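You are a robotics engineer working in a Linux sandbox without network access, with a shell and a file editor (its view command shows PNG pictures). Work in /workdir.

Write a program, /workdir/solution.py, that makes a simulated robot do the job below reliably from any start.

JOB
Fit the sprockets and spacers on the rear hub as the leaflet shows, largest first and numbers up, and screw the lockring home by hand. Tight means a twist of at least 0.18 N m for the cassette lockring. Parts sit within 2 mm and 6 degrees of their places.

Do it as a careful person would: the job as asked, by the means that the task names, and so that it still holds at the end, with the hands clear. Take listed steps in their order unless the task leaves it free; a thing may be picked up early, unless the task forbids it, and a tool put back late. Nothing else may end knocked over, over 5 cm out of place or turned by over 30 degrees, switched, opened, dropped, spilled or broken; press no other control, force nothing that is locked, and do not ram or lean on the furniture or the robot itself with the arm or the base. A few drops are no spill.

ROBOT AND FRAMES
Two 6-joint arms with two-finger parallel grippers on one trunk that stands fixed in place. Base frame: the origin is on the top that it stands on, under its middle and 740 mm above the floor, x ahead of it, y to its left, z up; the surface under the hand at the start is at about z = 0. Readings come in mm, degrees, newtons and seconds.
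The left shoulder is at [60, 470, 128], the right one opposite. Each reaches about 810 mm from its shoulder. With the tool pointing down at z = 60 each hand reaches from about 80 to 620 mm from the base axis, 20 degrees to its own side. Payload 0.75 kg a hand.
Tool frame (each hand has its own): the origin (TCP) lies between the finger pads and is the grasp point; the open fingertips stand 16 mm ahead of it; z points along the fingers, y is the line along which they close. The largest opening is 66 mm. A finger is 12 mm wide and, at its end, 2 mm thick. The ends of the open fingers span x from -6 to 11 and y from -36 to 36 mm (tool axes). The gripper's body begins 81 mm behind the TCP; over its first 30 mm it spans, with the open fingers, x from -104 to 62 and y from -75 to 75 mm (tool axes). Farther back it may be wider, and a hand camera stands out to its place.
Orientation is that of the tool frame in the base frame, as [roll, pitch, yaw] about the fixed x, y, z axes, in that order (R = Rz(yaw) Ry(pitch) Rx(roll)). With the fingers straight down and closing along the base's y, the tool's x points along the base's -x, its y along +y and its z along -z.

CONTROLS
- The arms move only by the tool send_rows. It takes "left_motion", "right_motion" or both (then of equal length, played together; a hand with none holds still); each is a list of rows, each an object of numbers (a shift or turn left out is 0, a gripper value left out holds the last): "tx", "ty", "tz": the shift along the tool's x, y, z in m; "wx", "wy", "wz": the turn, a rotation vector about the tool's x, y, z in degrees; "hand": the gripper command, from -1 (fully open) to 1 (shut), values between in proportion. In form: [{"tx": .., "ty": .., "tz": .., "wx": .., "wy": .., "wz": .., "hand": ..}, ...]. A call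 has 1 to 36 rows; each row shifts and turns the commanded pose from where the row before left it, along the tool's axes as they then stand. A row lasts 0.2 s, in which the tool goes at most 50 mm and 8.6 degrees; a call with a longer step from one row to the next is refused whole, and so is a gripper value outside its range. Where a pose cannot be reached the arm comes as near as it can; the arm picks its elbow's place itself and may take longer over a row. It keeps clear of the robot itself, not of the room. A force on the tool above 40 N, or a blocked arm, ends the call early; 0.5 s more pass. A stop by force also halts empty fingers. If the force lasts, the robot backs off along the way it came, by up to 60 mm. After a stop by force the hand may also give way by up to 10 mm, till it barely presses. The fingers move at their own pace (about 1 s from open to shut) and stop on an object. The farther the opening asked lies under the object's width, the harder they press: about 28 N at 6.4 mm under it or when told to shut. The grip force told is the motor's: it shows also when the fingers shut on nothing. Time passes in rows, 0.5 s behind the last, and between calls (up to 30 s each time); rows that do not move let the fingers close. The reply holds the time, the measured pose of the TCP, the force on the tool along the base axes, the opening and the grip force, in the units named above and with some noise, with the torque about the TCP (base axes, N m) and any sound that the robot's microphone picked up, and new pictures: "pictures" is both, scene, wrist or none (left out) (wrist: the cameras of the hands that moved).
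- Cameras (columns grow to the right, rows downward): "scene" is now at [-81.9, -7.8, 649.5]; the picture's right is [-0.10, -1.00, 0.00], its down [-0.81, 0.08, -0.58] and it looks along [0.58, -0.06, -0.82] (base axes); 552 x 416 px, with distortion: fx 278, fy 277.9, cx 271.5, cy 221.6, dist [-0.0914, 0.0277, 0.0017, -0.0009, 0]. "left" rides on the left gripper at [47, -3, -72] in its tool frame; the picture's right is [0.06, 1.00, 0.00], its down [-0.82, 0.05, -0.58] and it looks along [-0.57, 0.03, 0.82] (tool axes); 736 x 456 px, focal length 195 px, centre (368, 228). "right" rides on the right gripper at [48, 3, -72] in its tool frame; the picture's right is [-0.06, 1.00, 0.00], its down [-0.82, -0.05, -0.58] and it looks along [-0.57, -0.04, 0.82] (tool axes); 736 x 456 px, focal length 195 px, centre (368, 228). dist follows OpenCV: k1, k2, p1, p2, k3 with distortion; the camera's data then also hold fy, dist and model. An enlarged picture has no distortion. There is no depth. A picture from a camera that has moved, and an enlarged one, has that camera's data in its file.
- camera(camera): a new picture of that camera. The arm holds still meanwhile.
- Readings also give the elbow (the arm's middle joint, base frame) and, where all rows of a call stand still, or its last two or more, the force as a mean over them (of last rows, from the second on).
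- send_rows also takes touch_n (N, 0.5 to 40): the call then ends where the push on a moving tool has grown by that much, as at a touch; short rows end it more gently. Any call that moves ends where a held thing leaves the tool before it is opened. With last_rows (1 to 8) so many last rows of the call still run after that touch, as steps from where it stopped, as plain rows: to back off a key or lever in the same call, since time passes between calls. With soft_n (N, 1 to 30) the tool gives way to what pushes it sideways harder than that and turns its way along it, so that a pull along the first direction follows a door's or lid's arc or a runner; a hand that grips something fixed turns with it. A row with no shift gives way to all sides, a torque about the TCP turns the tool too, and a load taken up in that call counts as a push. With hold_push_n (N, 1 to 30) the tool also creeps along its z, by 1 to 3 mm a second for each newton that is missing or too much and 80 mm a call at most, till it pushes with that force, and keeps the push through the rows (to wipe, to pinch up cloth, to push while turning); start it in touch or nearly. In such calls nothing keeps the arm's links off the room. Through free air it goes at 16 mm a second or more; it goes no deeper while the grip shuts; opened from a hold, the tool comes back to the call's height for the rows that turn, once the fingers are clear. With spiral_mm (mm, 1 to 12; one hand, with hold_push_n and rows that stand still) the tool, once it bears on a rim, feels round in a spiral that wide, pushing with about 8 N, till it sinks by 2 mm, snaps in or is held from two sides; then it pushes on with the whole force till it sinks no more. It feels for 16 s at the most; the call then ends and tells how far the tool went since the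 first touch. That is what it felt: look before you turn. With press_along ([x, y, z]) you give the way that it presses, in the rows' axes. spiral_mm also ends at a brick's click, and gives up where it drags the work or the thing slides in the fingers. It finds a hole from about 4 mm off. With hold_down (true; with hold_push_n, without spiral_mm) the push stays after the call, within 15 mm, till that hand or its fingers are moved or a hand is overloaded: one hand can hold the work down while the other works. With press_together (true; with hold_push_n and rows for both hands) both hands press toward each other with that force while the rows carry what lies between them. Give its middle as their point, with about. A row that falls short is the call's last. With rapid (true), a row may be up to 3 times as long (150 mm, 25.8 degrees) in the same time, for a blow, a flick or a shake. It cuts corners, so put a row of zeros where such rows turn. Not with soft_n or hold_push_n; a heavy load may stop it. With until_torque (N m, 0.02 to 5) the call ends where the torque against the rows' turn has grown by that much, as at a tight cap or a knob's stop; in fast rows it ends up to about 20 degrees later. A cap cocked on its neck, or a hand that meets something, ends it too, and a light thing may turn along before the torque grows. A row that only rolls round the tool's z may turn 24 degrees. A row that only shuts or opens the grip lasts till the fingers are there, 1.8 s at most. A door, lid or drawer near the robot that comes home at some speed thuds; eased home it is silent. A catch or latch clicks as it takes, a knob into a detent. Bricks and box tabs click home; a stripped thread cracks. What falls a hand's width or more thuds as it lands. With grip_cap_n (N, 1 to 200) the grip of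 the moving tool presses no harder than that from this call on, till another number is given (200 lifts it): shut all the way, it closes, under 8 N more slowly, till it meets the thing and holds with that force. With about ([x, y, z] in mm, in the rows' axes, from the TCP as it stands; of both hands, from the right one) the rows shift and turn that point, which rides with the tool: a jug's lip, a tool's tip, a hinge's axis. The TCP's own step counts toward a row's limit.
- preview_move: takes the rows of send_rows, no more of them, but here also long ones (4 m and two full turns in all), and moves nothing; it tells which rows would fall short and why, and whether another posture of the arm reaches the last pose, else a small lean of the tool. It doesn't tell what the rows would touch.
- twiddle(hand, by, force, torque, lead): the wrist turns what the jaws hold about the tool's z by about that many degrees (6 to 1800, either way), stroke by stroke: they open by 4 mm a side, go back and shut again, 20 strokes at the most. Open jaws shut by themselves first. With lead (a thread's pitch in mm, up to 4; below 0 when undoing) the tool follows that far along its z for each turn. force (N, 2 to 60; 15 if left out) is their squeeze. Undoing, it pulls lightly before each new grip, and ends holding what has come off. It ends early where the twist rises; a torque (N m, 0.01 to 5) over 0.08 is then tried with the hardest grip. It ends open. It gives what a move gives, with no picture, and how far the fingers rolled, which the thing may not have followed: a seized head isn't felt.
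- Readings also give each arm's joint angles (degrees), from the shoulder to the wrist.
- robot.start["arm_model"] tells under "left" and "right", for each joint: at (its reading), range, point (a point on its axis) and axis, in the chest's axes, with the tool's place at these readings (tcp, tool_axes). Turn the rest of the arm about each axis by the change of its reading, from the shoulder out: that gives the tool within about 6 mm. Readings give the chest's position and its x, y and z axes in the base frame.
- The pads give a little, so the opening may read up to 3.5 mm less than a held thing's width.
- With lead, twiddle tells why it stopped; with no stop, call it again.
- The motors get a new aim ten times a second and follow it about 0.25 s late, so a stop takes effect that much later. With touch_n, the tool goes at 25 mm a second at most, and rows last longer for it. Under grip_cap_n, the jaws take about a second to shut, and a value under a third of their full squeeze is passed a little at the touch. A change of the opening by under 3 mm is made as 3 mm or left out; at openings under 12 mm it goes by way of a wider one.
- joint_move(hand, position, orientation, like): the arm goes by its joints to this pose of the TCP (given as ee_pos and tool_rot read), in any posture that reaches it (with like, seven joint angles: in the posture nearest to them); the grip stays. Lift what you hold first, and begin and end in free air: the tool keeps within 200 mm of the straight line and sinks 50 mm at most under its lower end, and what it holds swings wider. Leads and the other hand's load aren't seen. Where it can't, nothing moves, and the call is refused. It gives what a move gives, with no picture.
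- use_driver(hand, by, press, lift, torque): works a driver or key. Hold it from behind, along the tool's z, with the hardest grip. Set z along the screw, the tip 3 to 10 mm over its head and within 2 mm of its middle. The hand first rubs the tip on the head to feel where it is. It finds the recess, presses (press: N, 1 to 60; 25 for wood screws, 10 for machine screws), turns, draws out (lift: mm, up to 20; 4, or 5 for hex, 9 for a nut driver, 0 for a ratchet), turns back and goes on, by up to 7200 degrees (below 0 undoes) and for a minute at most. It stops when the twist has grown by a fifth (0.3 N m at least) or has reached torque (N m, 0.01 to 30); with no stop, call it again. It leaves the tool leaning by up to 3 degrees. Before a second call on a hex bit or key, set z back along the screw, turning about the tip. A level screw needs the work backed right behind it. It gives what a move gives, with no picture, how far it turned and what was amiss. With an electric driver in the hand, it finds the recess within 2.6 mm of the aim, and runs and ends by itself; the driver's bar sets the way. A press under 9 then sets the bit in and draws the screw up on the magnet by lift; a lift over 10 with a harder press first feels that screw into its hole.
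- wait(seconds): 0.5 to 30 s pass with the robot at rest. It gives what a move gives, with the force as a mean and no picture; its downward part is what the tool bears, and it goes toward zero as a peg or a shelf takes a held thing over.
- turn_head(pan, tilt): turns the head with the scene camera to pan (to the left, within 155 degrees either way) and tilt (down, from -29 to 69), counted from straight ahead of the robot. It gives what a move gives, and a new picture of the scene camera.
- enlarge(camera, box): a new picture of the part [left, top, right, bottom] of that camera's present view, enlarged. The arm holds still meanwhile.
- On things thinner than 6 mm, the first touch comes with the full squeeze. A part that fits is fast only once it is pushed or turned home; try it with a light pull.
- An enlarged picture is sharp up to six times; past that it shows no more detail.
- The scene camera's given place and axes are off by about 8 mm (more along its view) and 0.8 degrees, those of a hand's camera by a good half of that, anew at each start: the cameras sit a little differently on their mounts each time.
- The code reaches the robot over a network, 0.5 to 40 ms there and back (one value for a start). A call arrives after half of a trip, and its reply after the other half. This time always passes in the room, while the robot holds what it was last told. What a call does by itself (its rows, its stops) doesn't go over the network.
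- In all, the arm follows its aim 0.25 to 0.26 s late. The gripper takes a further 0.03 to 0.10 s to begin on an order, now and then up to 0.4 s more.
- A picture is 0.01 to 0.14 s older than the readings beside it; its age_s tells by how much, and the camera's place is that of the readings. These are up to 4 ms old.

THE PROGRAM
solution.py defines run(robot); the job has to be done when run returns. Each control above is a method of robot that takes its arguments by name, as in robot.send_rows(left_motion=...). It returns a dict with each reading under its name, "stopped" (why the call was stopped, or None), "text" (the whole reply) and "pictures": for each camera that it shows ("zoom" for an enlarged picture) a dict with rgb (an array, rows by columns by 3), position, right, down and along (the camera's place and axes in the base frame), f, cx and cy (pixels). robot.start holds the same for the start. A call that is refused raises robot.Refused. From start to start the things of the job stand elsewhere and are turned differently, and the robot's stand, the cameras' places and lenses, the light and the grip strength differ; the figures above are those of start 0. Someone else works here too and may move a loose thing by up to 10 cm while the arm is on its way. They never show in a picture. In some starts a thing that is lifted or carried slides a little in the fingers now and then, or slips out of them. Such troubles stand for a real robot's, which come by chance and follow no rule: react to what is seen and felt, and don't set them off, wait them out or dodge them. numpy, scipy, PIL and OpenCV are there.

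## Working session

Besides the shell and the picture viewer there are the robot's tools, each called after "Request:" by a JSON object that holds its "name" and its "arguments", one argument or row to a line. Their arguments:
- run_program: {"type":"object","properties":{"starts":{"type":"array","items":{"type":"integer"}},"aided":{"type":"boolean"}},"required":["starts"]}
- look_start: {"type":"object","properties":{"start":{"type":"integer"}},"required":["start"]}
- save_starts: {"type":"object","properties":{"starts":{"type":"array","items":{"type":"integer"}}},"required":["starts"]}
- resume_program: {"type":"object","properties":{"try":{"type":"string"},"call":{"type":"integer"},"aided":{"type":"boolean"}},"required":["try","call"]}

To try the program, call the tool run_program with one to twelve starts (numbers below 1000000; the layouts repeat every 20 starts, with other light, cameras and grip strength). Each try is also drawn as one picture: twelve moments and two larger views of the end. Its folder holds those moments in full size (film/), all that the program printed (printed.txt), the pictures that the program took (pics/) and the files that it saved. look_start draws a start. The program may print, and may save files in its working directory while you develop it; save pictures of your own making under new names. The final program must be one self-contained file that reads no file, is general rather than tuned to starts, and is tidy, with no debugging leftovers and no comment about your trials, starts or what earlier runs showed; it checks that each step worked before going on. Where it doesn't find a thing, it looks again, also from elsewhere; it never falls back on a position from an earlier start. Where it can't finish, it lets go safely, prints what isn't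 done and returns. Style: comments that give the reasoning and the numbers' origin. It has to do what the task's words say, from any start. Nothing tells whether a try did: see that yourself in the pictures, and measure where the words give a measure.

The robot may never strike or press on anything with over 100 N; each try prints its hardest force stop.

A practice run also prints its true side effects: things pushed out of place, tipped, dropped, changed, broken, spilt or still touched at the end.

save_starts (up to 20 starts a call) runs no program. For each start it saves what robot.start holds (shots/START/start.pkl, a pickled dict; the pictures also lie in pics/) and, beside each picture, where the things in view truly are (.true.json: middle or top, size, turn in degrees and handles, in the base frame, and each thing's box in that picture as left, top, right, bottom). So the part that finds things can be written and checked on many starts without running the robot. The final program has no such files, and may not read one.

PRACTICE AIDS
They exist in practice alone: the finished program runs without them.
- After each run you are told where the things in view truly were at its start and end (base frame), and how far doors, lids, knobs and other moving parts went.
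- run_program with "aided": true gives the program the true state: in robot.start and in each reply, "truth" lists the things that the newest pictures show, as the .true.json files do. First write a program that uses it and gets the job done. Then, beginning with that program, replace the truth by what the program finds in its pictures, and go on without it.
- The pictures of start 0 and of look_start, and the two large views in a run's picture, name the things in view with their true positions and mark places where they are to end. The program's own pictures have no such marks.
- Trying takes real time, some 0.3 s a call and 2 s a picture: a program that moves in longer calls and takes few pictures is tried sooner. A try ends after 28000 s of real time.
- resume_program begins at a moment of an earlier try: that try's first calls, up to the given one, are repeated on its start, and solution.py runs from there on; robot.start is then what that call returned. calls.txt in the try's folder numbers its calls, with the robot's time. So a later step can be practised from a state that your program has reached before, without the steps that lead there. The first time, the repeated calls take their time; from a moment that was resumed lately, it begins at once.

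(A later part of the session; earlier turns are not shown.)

```bash
cd /workdir && cat src/a_geom.py src/b_vision.py src/c_arm.py
```

```text
import itertools

import cv2
import numpy as np
from scipy.optimize import least_squares
from scipy.spatial.transform import Rotation

DEG = np.pi / 180
UP = np.array([0.0, 0.0, 1.0])


# ---------------------------------------------------------------------------
# Poses: 4 x 4 matrices in mm.  A twist is a shift and a rotation vector (rad).
# ---------------------------------------------------------------------------

def turn(vector):
    return cv2.Rodrigues(np.asarray(vector, float))[0]


def turn_vector(matrix):
    return Rotation.from_matrix(matrix).as_rotvec()


def pose(place=(0, 0, 0), axes=None):
    T = np.eye(4)
    T[:3, 3] = place
    if axes is not None:
        T[:3, :3] = axes
    return T


def flat_pose(x, y, z, yaw=0.0):
    return pose((x, y, z), turn(UP * yaw))


def inverse(T):
    return pose(-T[:3, :3].T @ T[:3, 3], T[:3, :3].T)


def apply(T, points):
    return np.asarray(points) @ T[:3, :3].T + T[:3, 3]


def nudged(T, twist):
    """T moved by a twist in its own axes."""
    return T @ pose(twist[:3], turn(twist[3:]))


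def twist_between(A, B):
    """The twist that nudges A into B."""
    D = inverse(A) @ B
    return np.r_[D[:3, 3], turn_vector(D[:3, :3])]


def raised(T, height):
    return pose(UP * height) @ T


def nearest_rotation(columns):
    U, _, V = np.linalg.svd(np.array(columns, float).T)
    return U @ V


def yaw_of(T):
    return np.arctan2(T[1, 0] - T[0, 1], T[0, 0] + T[1, 1])


def tilt_of(T):
    return np.arccos(np.clip(T[2, 2], -1, 1))


def wrapped(angle, period=2 * np.pi):
    return (angle + period / 2) % period - period / 2


def spread(mm, degrees):
    """Six standard deviations of a twist."""
    return np.r_[np.broadcast_to(mm, 3), np.broadcast_to(degrees, 3) * DEG]


def polar(radius, angle):
    return np.stack([radius * np.cos(angle), radius * np.sin(angle)], -1)


# ---------------------------------------------------------------------------
# Pictures and edge fitting
# ---------------------------------------------------------------------------

def blueness(rgb):
    return 4 * (rgb[..., 2] - rgb[..., 0]) / (rgb.sum(-1) + 40)


def woodiness(rgb):
    return (rgb[..., 0] - rgb[..., 2] + 0.3 * rgb[..., 1]) / 130


def redness(rgb):
    return 3 * (rgb[..., 0] - rgb[..., 1]) / (rgb.sum(-1) + 40)


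def greyness(rgb):
    return -4 * np.ptp(rgb, axis=-1) / (rgb.sum(-1) + 40)


def goldness(rgb):
    return 1.5 * (rgb[..., 0] + rgb[..., 1] - 2 * rgb[..., 2]) / (rgb.sum(-1) + 40)


class Edges:
    """Points on a thing's edges, in its own frame.

    `along` is the edge's direction, with the thing on its left as seen from the
    camera.  `tint` is a colour measure that is higher on the thing than beside
    it, or None where that depends on the background.  `wall` is how far the
    side goes down from the edge: where the side shows, its foot is the outline.
    """

    def __init__(self, points, along, tint=None, wall=0.0):
        self.points = np.array(points, float)
        self.along = along / np.linalg.norm(along, axis=1, keepdims=True)
        self.tint, self.wall = tint, wall

    def outline(self, eye):
        """The points that make the outline for a camera at `eye`."""
        if not self.wall:
            return self.points
        shows = np.sum(np.cross(self.along, UP) * (eye - self.points), 1) > 0
        return self.points - np.outer(shows, UP * self.wall)


def circle(radius, z, count, centre=(0, 0), hole=False, **looks):
    angle = np.arange(count) * 2 * np.pi / count
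    along = np.c_[-np.sin(angle), np.cos(angle), 0 * angle]
    return Edges(np.c_[polar(radius, angle) + centre, z + 0 * angle], -along if hole else along, **looks)


def polygon(corners, z, step, margin, **looks):
    """The sides of a counter-clockwise polygon, short of its corners by `margin`."""
    corners = np.c_[corners, np.full(len(corners), z)]
    points, along = [], []
    for a, b in zip(corners, np.roll(corners, -1, 0)):
        length = np.linalg.norm(b - a)
        for t in np.linspace(margin, length - margin, max(2, round(length / step))):
            points.append(a + (b - a) * t / length)
            along.append(b - a)
    return Edges(points, np.array(along), **looks)


def rectangle(x, y):
    return np.array([(-x, -y), (x, -y), (x, y), (-x, y)])


def merged(edges):
    return Edges(np.vstack([e.points for e in edges]), np.vstack([e.along for e in edges]),
                 edges[0].tint, edges[0].wall)


class View:
    """A picture, with the pose of its camera in the frame of the board."""

    def __init__(self, picture, camera):
        self.rgb = np.asarray(picture["rgb"], np.float32)
        self.camera, self.focal = camera, picture["f"]
        self.centre = np.array([picture["cx"], picture["cy"]]) - 0.5
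        self.size = np.array(self.rgb.shape[1::-1])
        self.hidden = np.zeros(self.rgb.shape[:2], np.float32)
        self.blurred = {}

    def pixels(self, in_camera):
        return self.centre + self.focal * in_camera[..., :2] / np.maximum(in_camera[..., 2:], 1.0)

    def project(self, points):
        return self.pixels(apply(inverse(self.camera), points))

    def scale(self, point):
        """Pixels per mm at a point."""
        return self.focal / max(apply(inverse(self.camera), point)[2], 20.0)

    @staticmethod
    def sample(image, pixels):
        flat = pixels.reshape(-1, 2).astype(np.float32)
        rows = np.vstack([flat, np.zeros((-len(flat) % 4096, 2), np.float32)]).reshape(-1, 4096, 2)
        values = cv2.remap(image, rows, None, cv2.INTER_LINEAR, borderMode=cv2.BORDER_REPLICATE)
        return values.reshape(-1, *image.shape[2:])[:len(flat)].reshape(pixels.shape[:-1] + image.shape[2:])

    def colour(self, pixels, blur=0.8):
        if blur not in self.blurred:
            self.blurred[blur] = cv2.GaussianBlur(self.rgb, (0, 0), blur)
        return self.sample(self.blurred[blur], pixels)

    def shows(self, pixels, margin=2.0):
        inside = np.all((pixels > margin) & (pixels < self.size - 1 - margin), -1)
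        return inside & (self.sample(self.hidden, pixels) < 0.01)

    def hide(self, corners):
        """Leave out what lies behind the convex body with these corners."""
        hull = cv2.convexHull(np.clip(self.project(corners), -9000, 9000).astype(np.int32))
        cv2.fillConvexPoly(self.hidden, hull, 1.0)

    def trace(self, points, along, poses):
        """Pixels and outward normals of edge points, for one pose or a stack of them."""
        T = inverse(self.camera) @ poses
        axes = np.swapaxes(T[..., :3, :3], -1, -2)
        in_camera = points @ axes + T[..., None, :3, 3]
        pixels = self.pixels(in_camera)
        way = self.pixels(in_camera + 0.01 * along @ axes) - pixels
        normals = way[..., ::-1] * [-1, 1] / (np.linalg.norm(way, axis=-1, keepdims=True) + 1e-12)
        return pixels, normals, self.shows(pixels) & (in_camera[..., 2] > 15)

    def match(self, edges, T, reach):
        """For each edge point, the likeliest colour step within `reach` pixels across it."""
        points = edges.outline(apply(inverse(T), self.camera[:3, 3]))
        pixels, normals, visible = self.trace(points, edges.along, T)
        points, pixels, normals = points[visible], pixels[visible], normals[visible]
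        if not len(points):
            return points, pixels, normals, 0
        across = np.arange(-np.ceil(reach) - 1, np.ceil(reach) + 1.1, 0.5)
        line = pixels[:, None] + across[:, None] * normals[:, None]
        colours = self.colour(line)
        step = np.linalg.norm(colours[:, 2:] - colours[:, :-2], axis=2)
        before, here, after = step[:, :-2], step[:, 1:-1], step[:, 2:]
        peak = (here >= before) & (here >= after) & (here > 4) & self.shows(line[:, 2:-2])
        merit = np.sqrt(here)
        if edges.tint:
            tint = edges.tint(colours)
            merit = np.sqrt(np.clip(tint[:, :-4] - tint[:, 4:], 0, None))
            peak &= merit > 0.2
        merit = peak * merit * np.exp(-0.5 * (across[2:-2] / reach) ** 2)
        best = np.arange(len(points)), merit.argmax(1)
        curve = np.minimum(before[best] - 2 * here[best] + after[best], -1e-6)
        shift = across[best[1] + 2] + 0.25 * (before[best] - after[best]) / curve
        found = peak[best]
        return points[found], (pixels + shift[:, None] * normals)[found], normals[found], len(points)

    def score(self, shape, poses, slack):
        """How well each of many poses puts the shape on colour steps, give or take `slack` pixels."""
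        total = 0.0
        for edges in shape:
            points = edges.outline(apply(inverse(poses[len(poses) // 2]), self.camera[:3, 3]))
            pixels, normals, visible = self.trace(points, edges.along, poses)
            blur = round(max(1.0, slack / 2))
            inner, outer = (self.colour(pixels + side * slack * normals, blur) for side in (-1, 1))
            if edges.tint:
                step = edges.tint(inner) - edges.tint(outer)
            else:
                step = np.linalg.norm(inner - outer, axis=-1) / 150
            total = total + np.sum(visible * np.clip(step, -0.1, 0.5), -1)
        return total


class Fit:
    """The pose at which a shape's edges meet those in the pictures.

    `sights` pairs views with shapes (lists of Edges), `doubt` is the spread of
    the guess and `reaches` the narrowing search, in mm.  `share` is the part of
    the visible points that found their edge, `weight` the information matrix.
    """

    def __init__(self, sights, guess, doubt, reaches, start=None):
        T = guess if start is None else start
        for reach in reaches:
            matches, self.visible = [], 0
            for view, shape in sights:
                span = np.clip(reach * view.scale(T[:3, 3]), 2.0, 40.0)
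                for edges in shape:
                    *match, visible = view.match(edges, T, span)
                    matches.append((view, max(0.4, 0.2 * span), *match))
                    self.visible += visible
            for _ in range(4):
                self.weight, self.found = np.zeros((6, 6)), 0
                pull = twist_between(guess, T) / doubt ** 2
                for view, noise, points, pixels, normals in matches:
                    to_camera = inverse(view.camera) @ T
                    seen = apply(to_camera, points)
                    miss = np.sum((view.pixels(seen) - pixels) * normals, 1)
                    slope = np.c_[normals, -np.sum(normals * seen[:, :2], 1) / seen[:, 2]]
                    slope = (slope * view.focal / seen[:, 2:]) @ to_camera[:3, :3]
                    slope = np.c_[slope, np.cross(points, slope)]
                    # Neighbouring points err alike, so each counts as no better than a pixel.
                    trust = 1 / (1 + (miss / noise) ** 2) ** 2 / max(1.0, noise) ** 2
                    self.weight += slope.T @ (slope * trust[:, None])
                    pull += slope.T @ (miss * trust)
                    self.found += np.sum(np.abs(miss) < 0.8)
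                T = nudged(T, -np.linalg.solve(self.weight + np.diag(doubt ** -2.0), pull))
        self.pose = T
        self.share = self.found / max(self.visible, 1)
        values, vectors = np.linalg.eigh(self.weight)
        self.root = np.sqrt(np.maximum(values, 0))[:, None] * vectors.T


# ---------------------------------------------------------------------------
# The arms
# ---------------------------------------------------------------------------

class Trouble(Exception):
    """A step did not work out."""


# A finger in the tool's frame, with y counted from its pad: two convex bodies round it.
FINGER_BODIES = [
    np.array([(9, -1, 17), (-2.5, -1, 17), (9, 3, 17), (-2.5, 3, 17),
              (19, 2, -35), (-21, 2, -35), (19, 26, -35), (-21, 26, -35)]),
    np.array([(x, y, z) for x in (-24, 24) for y in (-8, 47) for z in (-35, -62)])]


def hand_axes(heading, lean, camera_ahead):
    """Tool axes with the fingers leaning by `lean` from straight down toward `heading`.

    They close across the heading.  The camera is on the side that they lean
    toward (it then looks nearly straight down), or on the other.
    """
    down = np.diag([1.0, -1.0, -1.0]) if camera_ahead else np.diag([-1.0, 1.0, -1.0])
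    return turn(UP * heading) @ turn([0, -lean, 0]) @ down


def hand_for(opening):
    """The gripper command for an opening in mm."""
    return float(np.clip(1 - opening / 33.0, -1, 1))


def stride(twist):
    """The length of a step in mm; a row may go 50 mm or 8.6 degrees, so a radian counts as 300."""
    return max(np.linalg.norm(twist[:3]), 300 * np.linalg.norm(twist[3:]))


def eased(rows):
    """Shares of a way, easing in and out, that go no faster than it would in so many even rows."""
    t = np.linspace(0, 1, max(1, int(np.ceil(1.6 * rows))) + 1)[1:]
    return t * t * (3 - 2 * t)


def camera_pose(picture):
    return pose(picture["position"], nearest_rotation([picture[k] for k in ("right", "down", "along")]))


class Arm:
    """One arm: its joints as they read, where the hand then truly is, and its moves.

    The true hand is found by a calibration of 16 numbers: the zero of each joint,
    the camera's seat, and the place and turn of the board against the base.
    """

    JOINTS = [0, 1, 3, 4, 5, 6]  # the third reading belongs to no joint
    DOUBT = np.r_[np.array([1, 1, 1, 3, 3, 4]) * DEG, spread((4, 4, 8), 0.5), [20, 20, 1.5, 0.06]]
    # Friction leaves each moving joint this far behind its command (measured).
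    LAG = np.array([0.12, 0.6, 0.28, 0.1, 0.1, 0.06]) * DEG

    def __init__(self, robot, side):
        self.robot, self.side, self.sign = robot, side, 1 if side == "left" else -1
        start = robot.start
        model = start["arm_model"][side]
        chest = pose(start["chest position"], nearest_rotation(start["chest axes"]))
        self.q0 = np.array(model["at"])[self.JOINTS] * DEG
        self.limits = np.array(model["range"])[self.JOINTS] * DEG
        self.pivots = apply(chest, np.array(model["point"])[self.JOINTS])
        self.axes = np.array(model["axis"])[self.JOINTS] @ chest[:3, :3].T
        self.axes /= np.linalg.norm(self.axes, axis=1, keepdims=True)
        self.tool0 = chest @ pose(model["tcp"], nearest_rotation(model["tool_axes"]))
        self.board = np.eye(4)
        self.calibration = np.zeros(len(self.DOUBT))
        self.bias = np.zeros(3)
        self.take(start)
        self.lens = {key: start["pictures"][side][key] for key in ("f", "cx", "cy")}
        self.lens["size"] = np.array(start["pictures"][side]["rgb"].shape[1::-1])
        self.mount = inverse(self.chain(self.q)[0]) @ camera_pose(start["pictures"][side])
        self.aim = self.q.copy()  # the command, as far as it is known

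    # Kinematics

    def chain(self, q):
        """The tool's pose in the base frame, and its Jacobian."""
        T, axes, pivots = np.eye(4), [], []
        for axis, pivot, angle in zip(self.axes, self.pivots, q - self.q0):
            axes.append(T[:3, :3] @ axis)
            pivots.append(apply(T, pivot))
            R = turn(axis * angle)
            T = T @ pose(pivot - R @ pivot, R)
        T = T @ self.tool0
        return T, np.vstack([np.cross(axes, T[:3, 3] - pivots).T, np.transpose(axes)])

    def tool(self, q=None, calibration=None):
        """The true pose of the tool in the frame of the board."""
        q = self.q if q is None else q
        c = self.calibration if calibration is None else calibration
        return inverse(self.board @ flat_pose(*c[12:])) @ self.chain(q + c[:6])[0]

    def seat(self, calibration=None):
        """The true pose of the camera in the tool's frame."""
        c = self.calibration if calibration is None else calibration
        return nudged(self.mount, c[6:12])

    def solve(self, goal, q, true=True):
        """Joint readings near q that put the tool at `goal`, or None."""
        lever = np.array([1, 1, 1, 200, 200, 200])
        if true:
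            goal = self.board @ flat_pose(*self.calibration[12:]) @ goal
        for _ in range(50):
            T, jacobian = self.chain(q + true * self.calibration[:6])
            miss = lever * np.r_[goal[:3, 3] - T[:3, 3], turn_vector(goal[:3, :3] @ T[:3, :3].T)]
            if np.linalg.norm(miss) < 0.005:
                return q
            jacobian = jacobian * lever[:, None]
            step = np.linalg.solve(jacobian.T @ jacobian + np.eye(6), jacobian.T @ miss)
            q = q + step * min(1.0, 0.3 / np.abs(step).max())
        return None

    def room(self, q, caution=1.0):
        """How far the joints are from a limit, a stretched elbow or a straight wrist."""
        if q is None:
            return -np.inf
        margins = np.array([np.min(q - self.limits[:, 0]), np.min(self.limits[:, 1] - q), q[2], np.pi - q[2], q[4]])
        return np.min(margins - caution * np.array([2, 2, 24, 22, 14]) * DEG)

    def posture(self, goal):
        """The elbow-up posture for a pose, or None if there is none."""
        for roll in (0.0, 2.0, -2.0):
            q = self.solve(goal, np.r_[self.q0[0], 0.0, 80 * DEG, 0.0, 80 * DEG, roll])
            if q is not None:
                q[5] = wrapped(q[5])
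                return q if self.room(q) > 0 else None
        return None

    def reconcile(self, pairs):
        """Find the camera's told seat, and the constant by which the told tool and camera disagree."""
        rows = np.vstack([np.c_[tool[:3, :3], np.eye(3)] for tool, _ in pairs] + [0.1 * np.eye(6)[3:]])
        shifts = np.concatenate([camera[:3, 3] - tool[:3, 3] for tool, camera in pairs] + [np.zeros(3)])
        place, self.bias = np.linalg.lstsq(rows, shifts, rcond=None)[0].reshape(2, 3)
        self.mount = pose(place, nearest_rotation(sum(camera[:3, :3].T @ tool[:3, :3] for tool, camera in pairs)))

    def calibrate(self, sights):
        """Fit the calibration to the camera's sights of the board.  Returns how far each is missed."""
        def misses(c):
            rows = [c / self.DOUBT]
            for q, camera, root in sights:
                rows.append(root @ twist_between(np.eye(4), self.tool(q, c) @ self.seat(c) @ inverse(camera)))
            return np.concatenate(rows)
        result = least_squares(misses, self.calibration, x_scale=self.DOUBT, max_nfev=12)
        self.calibration = result.x
        return np.linalg.norm(result.fun[len(self.DOUBT):].reshape(-1, 6), axis=1)

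    # Readings and pictures

    def take(self, reply):
        side = self.side
        axes = Rotation.from_euler("xyz", reply[side + "_tool_rot"], degrees=True).as_matrix()
        q = np.array(reply[side + "_joint angles"])[self.JOINTS] * DEG
        self.reading = pose(reply[side + "_ee_pos"], axes)
        exact = self.solve(pose(self.bias) @ self.reading, q, true=False)
        self.q = q if exact is None else exact  # the pose is told more finely than the joints
        self.opening = reply[side + "_opening"]
        self.force = np.array(reply[side + "_force"])
        self.reply = reply

    def view(self, picture):
        self.q = self.joints_for(picture, self.q)
        return self.view_from(picture, self.q, self.opening)

    def joints_for(self, picture, near):
        q = self.solve(camera_pose(picture) @ inverse(self.mount), near, true=False)
        return near if q is None else q

    def view_from(self, picture, q, opening):
        view = View(picture, self.tool(q) @ self.seat())
        for side in (-1, 1):
            for body in FINGER_BODIES:
                view.hide(apply(self.tool(q), (body + [0, opening / 2, 0]) * [1, side, 1]))
        return view

    def look_at(self, point, radius):
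        """An enlarged picture of a ball round a point."""
        lens, size = self.lens, self.lens["size"]
        x, y, z = apply(inverse(self.tool() @ self.seat()), point)
        if z < 20:
            raise Trouble("the %s camera faces away from what it should see" % self.side)
        centre = np.array([lens["cx"], lens["cy"]]) + lens["f"] * np.array([x, y]) / z
        # Past six times an enlargement shows no more.
        half = size / 2 * np.clip(2 * radius * lens["f"] * np.linalg.norm([x, y, z]) / z ** 2 / size[1], 1 / 6, 1)
        centre = np.clip(centre, half, size - half)
        box = [int(round(v)) for v in np.r_[centre - half, centre + half]]
        return self.view(self.robot.enlarge(camera=self.side, box=box)["pictures"]["zoom"])

    # Moves

    def send(self, aims, hand=None, rest=2, **options):
        """Command these joint values, a row each, and rest.  Returns why it stopped, or None."""
        rows, before = [], self.chain(self.aim)[0]
        for self.aim in aims:
            after = self.chain(self.aim)[0]
            step = twist_between(before, after) / [1000, 1000, 1000, DEG, DEG, DEG]
            rows.append(dict(zip(("tx", "ty", "tz", "wx", "wy", "wz"), map(float, step))))
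            before = after
        rows += [{} for _ in range(rest)]
        if hand is not None:
            rows[0]["hand"] = hand
        for first in range(0, len(rows), 36):
            self.take(self.robot.send_rows(**{self.side + "_motion": rows[first:first + 36]}, **options))
            if self.reply["stopped"]:
                self.aim = self.q.copy()
                return self.reply["stopped"]
        if np.linalg.norm(twist_between(before, self.chain(self.q)[0])[:3]) > 35:
            self.aim = self.q.copy()
            return "it fell short"
        return None

    def follow(self, path, **options):
        """Take the joints through a path, leading each by its lag."""
        start, aims = self.q, []
        lead = np.clip(self.aim - self.q, -self.LAG, self.LAG)
        for before, q in zip([start] + path, path):
            lead = np.clip(lead + 4 * (q - before), -self.LAG, self.LAG)
            aims.append(q + lead)
        stopped = self.send(aims, **options)
        if stopped:
            raise Trouble("the %s arm was stopped: %s" % (self.side, stopped))
        return lead

    def path(self, poses):
        """The joint values for a row of poses, with more rows put in where a step is too long."""
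        path, before = [self.q], self.tool()
        for goal in poses:
            twist = twist_between(before, goal)
            count = 1 + int(stride(twist) / 36)
            for share in np.arange(1, count + 1) / count:
                path.append(self.solve(nudged(before, twist * share), path[-1]))
                if self.room(path[-1], 0.3) < 0:
                    raise Trouble("the %s arm cannot reach that far" % self.side)
            before = goal
        return path[1:]

    def line(self, goal, speed):
        """The joint path of a straight move; `speed` in mm a row."""
        start = self.tool()
        twist = twist_between(start, goal)
        return self.path([nudged(start, twist * share) for share in eased(stride(twist) / speed)])

    def swing(self, goal, speed=40.0):
        """The path straight through joint space to the joint values `goal`."""
        poses = [self.chain(q)[0] for q in np.linspace(self.q, goal, 11)]
        length = 10 * max(stride(twist_between(a, b)) for a, b in zip(poses, poses[1:]))
        return [self.q + (goal - self.q) * share for share in eased(length / speed)]

    def go(self, path, **options):
        """A move through free air, which also tells how the command lies against the readings."""
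        lead = self.follow(path, **options)
        self.aim = self.aim + 0.7 * (self.q + lead - self.aim)

    def move(self, goal, speed=30.0, **options):
        self.go(self.line(goal, speed), **options)

    def through(self, poses):
        """Command a row for each pose, whether or not the hand can follow: it gives by about 1.5 N a mm."""
        self.follow(self.path(poses))

    def grip(self, opening):
        """Ask for an opening in mm; the fingers take a second from open to shut."""
        self.send([], hand=hand_for(opening), rest=4 + int(abs(opening - self.opening) / 13))

    def relax(self):
        """Take back the command to where the hand is, so that it does not spring on when it lets go."""
        self.send([self.q])

    def roll(self, degrees, pace, **options):
        """Turn the wrist alone, `pace` degrees a row."""
        shares = np.linspace(0, 1, int(np.ceil(abs(degrees) / pace)) + 1)[1:]
        return self.send([self.aim + np.eye(6)[5] * degrees * DEG * share for share in shares], **options)
```

```bash
cd /workdir && cat src/d_models.py src/e_cal.py src/f_parts.py src/g_see.py
```

```text
# ---------------------------------------------------------------------------
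# The work board and the parts, measured in enlarged pictures.  The board's frame
# has its origin under the board's middle, on the table, with x away from the robot.
# ---------------------------------------------------------------------------

BOARD_TOP = 30.0
BOARD_HALF = (130.0, 270.0)
PEG_TOP = 52.0
RIB_TOP = 48.0  # the parts rest on ribs round the pegs
PEGS = [(45, 175), (-80, 89), (60, -215), (-80, 157), (-65, -115), (-80, 225), (55, -110), (-65, -210)]
HUB_PLACE = (30.0, 0.0)
HUB_TOP = 153.0
SPLINE_PITCH = 40 * DEG

MAT = polygon(rectangle(129.6, 269.6) + (0.3, 0), BOARD_TOP, 5, 5, tint=blueness)
FRAME = polygon(rectangle(49.15, 59.15) + HUB_PLACE, 37.8, 4, 3, tint=lambda rgb: -blueness(rgb))
ROUGH_BOARD = [polygon(rectangle(*BOARD_HALF), BOARD_TOP, 18, 5, tint=blueness),
               merged([circle(13.9, PEG_TOP, 7, peg, tint=woodiness) for peg in PEGS[1:]])]


def teeth(count, z, wall):
    """A sprocket's outline, for a 12.7 mm chain, with a gap toward -y."""
    tip = 6.35 / np.sin(np.pi / count) + 1.7

    def outline(u):
        depth = np.interp(np.abs(u - np.round(u)), [0, .06, .12, .18, .25, .32, .38, .44, .5],
                          [5.16, 4.97, 4.57, 3.62, 2.18, 0.93, 0.05, 0, 0])
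        return np.c_[polar(tip - depth, (u / count - 0.25) * 2 * np.pi), z + 0 * u]
    u = np.add.outer(np.arange(count), [-.45, -.3, -.2, -.09, 0, .09, .2, .3, .45]).ravel()
    return Edges(outline(u), outline(u + 0.015) - outline(u - 0.015), wall=wall)


def bore(z):
    """The splined bore: nine notches, one toward -y."""
    points, along = [], []
    for notch in np.arange(9) * SPLINE_PITCH - np.pi / 2:
        for radius, degrees in ((17.44, -5), (17.44, 0), (17.44, 5), (16.25, 15), (16.25, 20), (16.25, 25)):
            points.append(polar(radius, notch + degrees * DEG))
            along.append(polar(1, notch + (degrees - 90) * DEG))
        for side in (-1, 1):
            points.append(polar(16.9, notch + side * 10.1 * DEG))
            along.append(polar(side, notch + side * 10.1 * DEG))
    flat = np.zeros(len(points))
    return Edges(np.c_[points, flat + z], np.c_[along, flat])


def hexagon(apothem, z):
    return polygon(polar(apothem / np.cos(30 * DEG), (np.arange(6) * 60 - 90) * DEG), z, 0.8, 0.8)


# The axle's nut in the recess of the hub, from the middle of the hub's top.  It shows through a held ring.
NUT = [hexagon(5.65, -2.0), hexagon(6.52, -2.7)]


def scene_colours(picture, points):
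    """The colours that the head's camera sees at points of the base frame, and where they tell anything."""
    seen = apply(inverse(camera_pose(picture)), points)
    flat = seen[..., :2] / np.maximum(seen[..., 2:], 1.0)
    square = np.minimum(np.sum(flat ** 2, -1, keepdims=True), 2.0)
    view, distortion = View(picture, np.eye(4)), picture["dist"]
    pixels = view.centre + view.focal * flat * (1 + distortion[0] * square + distortion[1] * square ** 2)
    rgb = view.colour(pixels)
    return rgb, view.shows(pixels) & (rgb.mean(-1) > 35)  # the arms are black


def find_board(picture):
    """How well the head's camera shows a blue board, and its pose in the base frame, to about 15 mm."""
    cell = 4.0
    x, y = np.meshgrid(np.arange(-100, 800, cell), np.arange(-600, 600, cell), indexing="ij")
    rgb, lit = scene_colours(picture, np.dstack([x, y, BOARD_TOP + 0 * x]))
    blue = np.where(lit, np.where(blueness(rgb) > 0.3, 1.0, -1.0), 0.0).astype(np.float32)
    best = (0.0, None)
    u, v = np.meshgrid(*[np.arange(-85, 86) * cell] * 2, indexing="ij")
    for yaw in np.arange(-30, 31, 2) * DEG:
        beyond = np.maximum(np.abs(u * np.cos(yaw) + v * np.sin(yaw)) - BOARD_HALF[0],
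                            np.abs(v * np.cos(yaw) - u * np.sin(yaw)) - BOARD_HALF[1])
        band = (-np.sign(beyond) * (np.abs(beyond) < 24)).astype(np.float32)
        merit = cv2.filter2D(blue, -1, band, borderType=cv2.BORDER_CONSTANT) / np.abs(band).sum()
        at = np.unravel_index(merit.argmax(), merit.shape)
        if merit[at] > best[0]:
            best = (merit[at], flat_pose(x[at], y[at], 0, yaw))
    return best


def fit_board(view, search):
    """Fit the mat and the vise's frame, first trying turns of the camera up to `search` degrees."""
    eye = view.camera[:3, 3]
    far = np.sum(np.cross(FRAME.along, UP) * (eye - FRAME.points), 1) < 0  # the near sides show their foot
    shape = [MAT, Edges(FRAME.points[far], FRAME.along[far], FRAME.tint)]
    view.hide([(HUB_PLACE[0] + x, HUB_PLACE[1] + y, z) for x in (-32, 32) for y in (-32, 32) for z in (40, HUB_TOP)])
    if not search:
        return Fit([(view, shape)], np.eye(4), spread(40, 10), (2, 1, 1))
    steps = np.arange(-search, search + 0.1, 2) * DEG
    poses = np.array([view.camera @ pose((0, 0, z), turn((a, b, c))) @ inverse(view.camera)
                      for z in (-12, 0, 12) for a in steps for b in steps for c in steps])
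    starts = poses[np.argsort(-view.score(ROUGH_BOARD, poses, 4.0))[:4]]
    fits = [Fit([(view, shape)], np.eye(4), spread(40, 10), (10, 6, 3, 1, 1), start) for start in starts]
    return max(fits, key=lambda fit: fit.found)


# ---------------------------------------------------------------------------
# Getting about, and calibrating a hand against the board
# ---------------------------------------------------------------------------

TIP = 16.0  # the fingertips stand this far ahead of the tool's origin
TRAVEL_HEIGHT = HUB_TOP + 27  # of the fingertips: clears the hub with a part in hand and a sagging arm


def tips_at(place, axes):
    """The tool pose that puts the point between the fingertips at `place`."""
    return pose(np.asarray(place, float) - TIP * axes[:, 2], axes)


def tips_of(tool):
    return apply(tool, (0, 0, TIP))


def aloft(tool):
    return raised(tool, max(0.0, TRAVEL_HEIGHT - tips_of(tool)[2]))


def azimuth(arm, place):
    """The direction from the arm's shoulder to a place."""
    x, y = np.asarray(place[:2]) - apply(inverse(arm.board), arm.pivots[0])[:2]
    return np.arctan2(y, x)


def overhead(arm, tool):
    """That pose, raised to the travel height.  Where the arm does not reach it, the hand leans a little."""
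    tool = aloft(tool)
    across = np.r_[polar(1, azimuth(arm, tips_of(tool)) - 90 * DEG), 0]
    leaning = [tips_at(tips_of(tool), turn(across * lean * DEG) @ tool[:3, :3]) for lean in (0, 6, -6, 12, -12, 18)]
    return next((goal for goal in leaning if arm.posture(goal) is not None), tool)


def rise(arm):
    if tips_of(arm.tool())[2] < TRAVEL_HEIGHT - 8:
        arm.move(overhead(arm, arm.tool()))


def travel(arm, goal, **options):
    """Go to a pose: straight if it is close by, else up, over everything and down."""
    if tips_of(goal)[2] >= TRAVEL_HEIGHT:
        goal = overhead(arm, goal)
    twist = twist_between(arm.tool(), goal)
    if np.linalg.norm(twist[:3]) > 45 or np.linalg.norm(twist[3:]) > 20 * DEG:
        q = arm.posture(overhead(arm, goal))
        if q is None:
            raise Trouble("the %s arm cannot reach that far" % arm.side)
        rise(arm)
        arm.go(arm.swing(q), **options)
    arm.move(goal, **options)


def settle(arm, goal, across, height):
    """Move slowly, and again, until the fingertips are within so many mm: the joints stick and slip."""
    for _ in range(5):
        arm.move(goal, 4)
        miss = tips_of(arm.tool()) - tips_of(goal)
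        if np.linalg.norm(miss[:2]) < across and abs(miss[2]) < height:
            return


def park(arm, camera_ahead=True):
    """Put the hand to its own side, high up and out of the other's way."""
    axes = hand_axes(-0.1 * arm.sign, 0.35, camera_ahead)
    rise(arm)
    arm.go(arm.swing(arm.posture(inverse(arm.board) @ pose((270, 280 * arm.sign, 230), axes))))


def reaches(arm, goals, room):
    return all(arm.room(arm.posture(goal)) > room for goal in goals)


def heading_for(arm, goals, preferred):
    """The heading near the preferred one that keeps the joints well off their limits at all `goals`."""
    def merit(heading):
        postures = [arm.posture(goal) for goal in goals(heading)]
        room = min(arm.room(q) for q in postures)
        if room < 0:
            return -np.inf
        return min(room, 8 * DEG) - 0.2 * abs(heading - preferred)
    for span in (40, 176):
        best = max(preferred + np.arange(-span, span + 1, 8) * DEG, key=merit)
        if merit(best) > -np.inf:
            return best
    raise Trouble("the %s arm finds no posture" % arm.side)


# Where the left hand looks at the board from (mirrored for the right): the place of the
# fingertips, heading, lean, camera ahead.  They vary every joint over its working range.
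STATIONS = [(-70, 120, 230, 10, 0, False), (-90, 170, 140, 60, -15, False), (-60, 110, 200, -60, 5, False),
            (-50, 40, 200, 0, 25, False), (-20, 40, 200, 30, 30, True), (-40, 170, 130, 40, 20, True),
            (20, 170, 140, 70, 0, True)]


def sight(arm, shot, search):
    """What a picture tells of the camera's pose against the board."""
    view = arm.view_from(*shot)
    fit = fit_board(view, search)
    log('   station share %.2f found %d' % (fit.share, fit.found))  # dbg
    return shot[1], inverse(fit.pose) @ view.camera, fit.root


def calibrate(arm):
    """Look at the board from several postures until the hand's true place is known.  True if it is."""
    shots, pairs, sights = [], [], []
    arm.calibration = np.zeros_like(arm.calibration)
    for x, y, z, heading, lean, camera_ahead in STATIONS:
        place = (x, y * arm.sign, z)
        axes = hand_axes(azimuth(arm, place) + arm.sign * heading * DEG, lean * DEG, camera_ahead)
        q = arm.posture(tips_at(place, axes))
        if q is None:
            continue
        arm.go(arm.swing(q))
        picture = arm.robot.camera(camera=arm.side)["pictures"][arm.side]
        pairs.append((arm.reading, camera_pose(picture)))
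        shots.append((picture, arm.joints_for(picture, arm.q), arm.opening))
        # The hand starts up to 6 degrees off; each picture narrows that down.
        sights.append(sight(arm, shots[-1], (8, 6, 4, 4, 2, 2, 2)[len(sights)]))
        arm.calibrate(sights)
    arm.reconcile(pairs)
    shots = [(picture, arm.joints_for(picture, q), opening) for picture, q, opening in shots]
    arm.calibrate([(shot[1], *seen[1:]) for shot, seen in zip(shots, sights)])
    # Fit all pictures again, from where the calibration now puts them.
    misses = arm.calibrate([sight(arm, shot, 0) for shot in shots])
    log(arm.side, 'calibrated', misses)  # dbg
    # Right fits agree to within some 6 standard deviations; a wrong edge is off by tens.
    return len(misses) >= 5 and misses.max() < 15


# ---------------------------------------------------------------------------
# The parts and the ways to hold them
# ---------------------------------------------------------------------------

class Grip:
    """A way to take a ring.

    The tool's point `pad` (x, z) goes to the ring's point `hold` (along the hand's heading,
    across it, up); by default that is the fingertips' lowest corner.  The shut fingers then
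    stand `width` apart.  `play` is how much lower and higher the ring may safely sit in them.
    """

    def __init__(self, hold, width, lean, camera_ahead=True, pad=None, play=(-2.5, 2.2), wedged=False):
        x, z = pad or (-1.7 if camera_ahead else 8.3, TIP)
        self.pad = np.array([x, 0, z])
        self.tool = pose(hold, hand_axes(0, lean * DEG, camera_ahead)) @ pose(-self.pad)
        self.width, self.play, self.wedged = width, play, wedged
        self.side = np.sign(hold[1])
        self.open = min(width + 11, 66)

    def at(self, ring, heading, ahead=0.0, above=0.0):
        """The tool's pose at a ring, or so far ahead of and above that."""
        return ring @ flat_pose(0, 0, 0, heading - yaw_of(ring)) @ flat_pose(ahead, 0, above) @ self.tool


class Hold:
    """A ring in the fingers; `ring` is its pose in the tool's frame."""

    def __init__(self, grip, ring, heading):
        self.grip, self.bearing, self.taken_at = grip, heading - yaw_of(ring), ring[2, 3]
        self.ring = self.meant = inverse(grip.at(ring, heading)) @ ring
        # A ring goes over a post tilted.  Held by its wall, it has that side high, so that
        # pressing down levels it; held across, it has the side away from the hand high.
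        self.way = flat_pose(0, 0, 0, self.bearing + grip.side * 90 * DEG)

    def over(self, post, ahead, across, above, tilt):
        """The tool pose that holds the ring so far from a post's top; `ahead` is toward its high side."""
        ring = post @ self.way @ pose((ahead, across, above), turn((0, -tilt * DEG, 0))) @ inverse(self.way)
        return ring @ inverse(self.ring)

    def against(self, post, tool):
        """The ring's pose against a post, in those same directions."""
        return inverse(post @ self.way) @ tool @ self.ring @ self.way


BORE = 16.8  # the mean radius of the bores


class Part:
    """A ring-shaped part; its origin is the middle of its underside.

    `shape` holds its edges, outline first, and `rough` circles that fit it at any turn.
    `radius` is that of its top and `reach` its greatest.  `home` is where it is laid
    out and `seat` the height at which it belongs on the hub.
    """

    teeth = 0

    def __init__(self, name, radius, thickness, home, seat, grip):
        self.name, self.thickness, self.seat, self.grip = name, thickness, seat, grip
        self.radius = self.reach = radius
        self.home = self.pose = flat_pose(*home)
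        self.side = "left" if home[1] >= 0 else "right"
        self.hold = None

    def post(self, place, turned):
        """The pose for it at a place.  Sprockets are laid out in line with the hub's
        splines and keep that turn; a plain ring may take any."""
        return flat_pose(*place, 0.0 if self.teeth else turned)

    def underside(self):
        return np.vstack([circle(self.reach - 3, 0, 12).points, circle(BORE + 2, 0, 8).points])

    def stray_grips(self):
        """Grips that work on the bare mat: one finger in the bore and one outside."""
        wall = self.radius - BORE
        low = max(self.thickness - 5, -1)
        return [Grip((lean / 9 - 5, side * (BORE + wall / 2), low), wall - 1, lean, camera_ahead)
                for lean in (3, 18, 33) for side in (-1, 1) for camera_ahead in (True, False)]


class Sprocket(Part):
    def __init__(self, name, count, thickness, peg, seat, grip):
        pitch = 6.35 / np.sin(np.pi / count)  # the radius of the pitch circle
        super().__init__(name, pitch + 0.4, thickness, (*peg, RIB_TOP), seat, grip)
        self.teeth = count
        self.shape = [teeth(count, thickness, 2), bore(thickness)]
        self.rough = [circle(radius, thickness, points, hole=hole, tint=tint) for tint in (greyness, None)
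                      for radius, points, hole in ((pitch - 0.9, 24, False), (BORE, 12, True))]


class Cluster(Sprocket):
    """The three largest sprockets, of 28, 24 and 21 teeth, which are joined."""

    def __init__(self, peg, seat):
        # They are too wide for the hand and are taken by their wall, the inner finger
        # 5 mm down the bore.  That leaves 7 mm of the bore free for the hub.
        super().__init__("sprocket cluster", 21, 12.2, peg, seat, Grip((-4.8, 29.3, 7.4), 27.5, 8, play=(-1.2, 3)))
        self.reach = 59
        self.shape = [teeth(28, 2.2, 2.2), teeth(21, 12.2, 0), bore(12.2)]
        self.rough.append(circle(55.8, 2.2, 24, tint=greyness))


class Spacer(Part):
    def __init__(self, name, peg, seat):
        super().__init__(name, 20.85, 2.8, (*peg, RIB_TOP), seat, Grip((-1.5, 0, -4.2), 40.4, 24))
        self.shape = [circle(20.85, 2.8, 72, tint=redness, wall=2.8),
                      circle(17.6, 2.8, 72, hole=True, tint=redness, wall=2.8)]
        self.rough = [circle(22.5, 2.8, 24, tint=redness), circle(16.0, 2.8, 24, hole=True, tint=redness)]


class Lockring(Part):
    def __init__(self, place, seat):
        # It is held upright and on the axis of the wrist, which turns it.
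        super().__init__("lockring", 19.6, 13.5, (*place, BOARD_TOP), seat, Grip((0, 0, 10), 37.6, 0, False, (0, TIP)))
        self.shape = [circle(19.6, 13.4, 60), circle(10.5, 13.5, 48, hole=True)]
        self.rough = [circle(19.6, 13.4, 24, tint=goldness), circle(10.5, 13.4, 16, hole=True)]

    def stray_grips(self):
        return [Grip((lean / 9 - 5, 0, 8), 37.6, lean, camera_ahead)
                for lean in (3, 18, 33) for camera_ahead in (True, False)]


def cassette():
    """The parts in the leaflet's order.  The hand leans so that its camera looks down on them."""
    # The 17-tooth is 70 mm across, 4 more than the hand opens.  The open fingers reach past its
    # middle and are drawn back until it wedges between their rear edges.
    wedge = Grip((4.5, 0, -1.5), 65, 35, pad=(-8.4, -3), wedged=True)
    return [Cluster(PEGS[0], 122),
            Spacer("first spacer", PEGS[1], 134),
            Sprocket("17-tooth sprocket", 17, 2, PEGS[2], 137, wedge),
            Spacer("second spacer", PEGS[3], 139),
            Sprocket("15-tooth sprocket", 15, 2, PEGS[4], 142, Grip((-1.5, 0, -4.5), 61.7, 28)),
            Spacer("third spacer", PEGS[5], 144),
            Sprocket("13-tooth sprocket", 13, 2, PEGS[6], 147, Grip((-1.5, 0, -4.2), 53.8, 28)),
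            # The fingertips must stay above the collar's foot, or they stand on the 13-tooth.
            Sprocket("collared sprocket", 11, 5, PEGS[7], 149, Grip((-1.5, 0, 0.3), 45.8, 28, play=(-1.5, 1.3))),
            Lockring((-82, 0), 147)]


class Relief:
    """How high the board and the things on it stand, on a grid of millimetres, with 2 to spare."""

    def __init__(self, parts, board):
        discs = [(HUB_PLACE, 30, 116), (HUB_PLACE, 17.5, HUB_TOP)]  # the flanges and the splines
        for place, radius in (((0, 0, 0), 55), ((60, 470, 0), 100), ((60, -470, 0), 100)):  # the trunk and the shoulders
            discs.append((apply(inverse(board), place)[:2], radius, 400))
        for peg in PEGS:
            discs += [(peg, 22, RIB_TOP), (peg, 15, PEG_TOP)]
        for part in parts:
            x, y, z = part.pose[:3, 3]
            discs += [((x, y), part.reach, z + min(part.thickness, 7.2)), ((x, y), part.radius, z + part.thickness)]
        x, y = np.ogrid[-700:700, -700:700]
        self.tops = np.where(x > 200, 265.0, 0.0) + 0 * y  # the leaflet stands behind the board
        for (u, v), half, top in (((0, 0), BOARD_HALF, BOARD_TOP), (HUB_PLACE, (51, 61), 38), (HUB_PLACE, (42, 52), 48)):
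            self.tops = np.maximum(self.tops, top * ((np.abs(x - u) < half[0]) & (np.abs(y - v) < half[1])))
        for (u, v), radius, top in discs:
            self.tops = np.maximum(self.tops, top * (np.hypot(x - u, y - v) < radius + 2))

    def under(self, points):
        cells = np.clip(np.rint(points[..., :2]).astype(int) + 700, 0, 1399)
        return self.tops[cells[..., 0], cells[..., 1]]

    def clearance(self, tool, opening):
        """How far the hand stays clear.  Its tips may touch; farther up it should keep some way off."""
        sections = [(16, (-2, 8.5), (0, 3)), (0, (-7.5, 12), (0, 9)), (-18, (-14, 0, 15), (0, 17)),
                    (-35, (-21, 0, 19), (0, 26)), (-60, (-24, 0, 24), (0, 24, 47))]
        fingers = [(x, side * (opening / 2 + y), z) for z, xs, ys in sections for x in xs for y in ys for side in (-1, 1)]
        # The gripper's body is a cross: the fingers' rail, a block on one side and the camera on the other.
        rail = [(x, y, -81) for x in np.linspace(-28, 28, 5) for y in np.linspace(-75, 75, 11)]
        block = [(x, y, -81) for x in np.linspace(-104, -40, 6) for y in np.linspace(-26, 26, 5)]
        camera = [(x, y, -60) for x in (38, 52, 66) for y in (-16, 0, 16)]
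        hand = np.array(fingers + rail + block + camera)
        points = apply(tool, hand)
        return np.min(points[:, 2] - self.under(points) - np.clip(0.15 * (TIP - hand[:, 2]), 0, 8) + 3)


# ---------------------------------------------------------------------------
# Seeing the parts.  A right fit finds 50 to 95 % of its edge points, a wrong one under 40.
# ---------------------------------------------------------------------------

REACHES = (3, 2, 1.2, 0.7, 0.4, 0.4)


def apart(A, B):
    """The level distance between two poses, or between a stack of poses and one."""
    return np.linalg.norm(A[..., :2, 3] - B[:2, 3], axis=-1)


def likeliest(view, shape, poses, slack, count=1):
    """The poses that score best, with a slack in mm."""
    pixels = max(1.0, slack * view.scale(poses[len(poses) // 2, :3, 3]))
    return poses[np.argsort(-view.score(shape, poses, pixels))[:count]]


def scattered(centre, doubt, count):
    """Motions that scatter a thing at random round the pose `centre`."""
    twists = np.random.default_rng(0).normal(size=(count, 6)) * doubt
    poses = np.tile(np.eye(4), (count, 1, 1))
    poses[:, :3, :3], poses[:, :3, 3] = Rotation.from_rotvec(twists[:, 3:]).as_matrix(), twists[:, :3]
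    return centre @ poses @ inverse(centre)


def best_of(fits):
    return max(fits, key=lambda fit: fit.found)


def see_hub(view, hub):
    """The hub's place, if its nut shows: the vise slides by a millimetre or so in its frame."""
    shifts = np.arange(-2.4, 2.5, 0.3)
    start, = likeliest(view, NUT, np.array([flat_pose(x, y, 0) @ hub for x in shifts for y in shifts]), 0.0)
    fit = Fit([(view, NUT)], start, spread((0.5, 0.5, 0.1), (0.01, 0.01, 1)), (0.4, 0.3))
    note(view, NUT, fit, 'hub')  # dbg
    return flat_pose(*fit.pose[:2, 3], HUB_TOP) if fit.share > 0.35 else hub


def see_at_home(view, part):
    """Fit a part that lies level in its place, give or take its play on the peg."""
    shifts = np.arange(-4, 4.1)
    turns = yaw_of(part.pose) + np.arange(-9, 10, 3) * DEG if part.teeth else (0.0,)
    poses = np.array([part.home @ flat_pose(x, y, 0, a) for x in shifts for y in shifts for a in turns])
    start, = likeliest(view, part.shape, poses, 0.6)
    return Fit([(view, part.shape)], start, spread((3, 3, 0.7), (0.5, 0.5, 5)), REACHES[2:])


def see_on_hub(view, part, hub):
    """Fit a part that sits level on the hub, at any height.  The hub fills the bore, so that is left out."""
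    shape = part.shape if isinstance(part, Lockring) else part.shape[:-1]
    # A toothed outline is easily mistaken for those under it, so it is only tried on the hub's axis.
    shifts = (0.0,) if part.teeth else np.arange(-2, 2.1, 0.5)
    poses = np.array([flat_pose(x, y, z - HUB_TOP) @ hub
                      for x in shifts for y in shifts for z in np.arange(part.seat - 1, HUB_TOP + 2)])
    return best_of(Fit([(view, shape)], start, spread((1, 1, 3), 3), REACHES[2:])
                   for start in likeliest(view, shape, poses, 0.3, 3))


def see_in_hand(view, part, guess, pad):
    """Fit a held part, which may have slid, or swung about the finger pads."""
    def fit_from(start):
        return Fit([(view, part.shape)], start, spread(3, 6), REACHES)
    near = fit_from(guess)
    if near.share > 0.7:
        return near
    starts = list(likeliest(view, part.shape, scattered(pad, spread((2, 1, 2), (6, 8, 3)), 4000) @ guess, 0.8, 5))
    if part.teeth:
        starts += [guess @ flat_pose(0, 0, 0, a * DEG) for a in (-16, -12, -8, -4, 4, 8, 12, 16)]
    other = best_of(map(fit_from, starts))
    # A ring looks much the same at the mirrored tilt, so another pose must be clearly better.
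    return other if other.found > 1.2 * near.found else near


def see_anyhow(view, part, poses):
    """Fit a part at any tilt and turn, from the likeliest of many rough poses."""
    def fit_from(start, shape):
        return Fit([(view, shape)], start, spread(5, 10), REACHES)
    fits = []
    for start in likeliest(view, part.rough, poses, 3.2, 8):
        start = Fit([(view, part.rough if part.teeth else part.shape)], start, spread(6, 12), (5, 4, 3)).pose
        if part.teeth:
            turns = np.array([flat_pose(0, 0, 0, a * DEG) for a in np.arange(0, 54, 1.5)])
            start, = likeliest(view, part.shape[:-1], start @ turns, 1.0)
        fits.append(fit_from(start, part.shape))
    fit = best_of(fits)
    if part.teeth:
        # The teeth fit at every pitch; the nine notches of the bore tell which is right.
        turns = np.array([flat_pose(0, 0, 0, k * 2 * np.pi / part.teeth) for k in range(part.teeth)])
        fits = [fit_from(start, part.shape) for start in likeliest(view, part.shape, fit.pose @ turns, 0.3, 6)]
        # Where the pattern repeats, the part has most likely turned least.
        fit = max(fits, key=lambda fit: fit.found - 2 * abs(wrapped(yaw_of(fit.pose) - yaw_of(part.pose))))
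    return fit


def resting_poses(part, place, span, relief):
    """Poses in which a part may have come to rest round a place: flat, or leaning on something."""
    shifts = np.arange(-span, span + 1, 3.0)
    places = np.stack(np.meshgrid(shifts, shifts, 0.0), -1).reshape(-1, 3) + np.r_[place, 0]
    tilts = [(0, 0)] + [(tilt, way) for tilt in (12, 25, 40) for way in range(0, 360, 45)]
    stacks = []
    for tilt, way in tilts:
        poses = np.tile(pose(axes=turn(np.r_[polar(tilt * DEG, way * DEG), 0])), (len(places), 1, 1))
        points = apply(poses[0], part.underside())
        poses[:, :3, 3] = places
        poses[:, 2, 3] = np.max(relief.under(places[:, None] + points) - points[:, 2], 1)
        stacks.append(poses)
    # It may also have slid on along the mat, under the rim of another part.
    under = stacks[0].copy()
    under[:, 2, 3] = np.minimum(under[:, 2, 3], BOARD_TOP)
    return stacks + [under]


def changes(before, after, board, part):
    """Places where the head's camera sees something new of the part's size, the plainest first."""
    cell = 3.0
    x, y = np.meshgrid(np.arange(-400, 200, cell), np.arange(-550, 550, cell), indexing="ij")
    z = BOARD_TOP * ((np.abs(x) < BOARD_HALF[0] + 15) & (np.abs(y) < BOARD_HALF[1] + 10))
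    (old, was_lit), (new, lit) = (scene_colours(picture, apply(board, np.dstack([x, y, z]))) for picture in (before, after))
    lit = cv2.erode((lit & was_lit).astype(np.uint8), np.ones((5, 5))) > 0
    new = new * np.median(old[lit] / np.maximum(new[lit], 1), 0)

    def novelty(cells):
        near = np.ones((cells, cells))
        return np.linalg.norm(new - np.clip(new, cv2.erode(old, near), cv2.dilate(old, near)), axis=-1)
    # A colour only counts as new if no cell near by had it.  Beside the board the arms show,
    # and they do not park exactly alike, so there "near by" is wider.
    step = np.where(z > 0, novelty(3), novelty(13))
    change = lit * np.clip(step / 30 - 0.25, 0, 1)
    # The place that the part has left has changed as well.
    eye = apply(inverse(board), after["position"])
    u, v, _ = eye + (part.home[:3, 3] - eye) * (eye[2] - BOARD_TOP) / (eye[2] - part.home[2, 3] - part.thickness / 2)
    change[np.hypot(x - u, y - v) < 1.15 * part.reach + 8] *= 0.15
    size = 2 * int(part.reach / cell + 1) + 1
    merit = cv2.filter2D(change, -1, cv2.getStructuringElement(cv2.MORPH_ELLIPSE, (size, size)).astype(float))
    places = []
    for _ in range(4):
        at = np.unravel_index(merit.argmax(), merit.shape)
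        places.append(np.array([x[at], y[at]]))
        log('   change', places[-1], '%.0f' % merit[at])  # dbg
        merit[np.hypot(x - x[at], y - y[at]) < part.reach + 15] = 0
    return places
```

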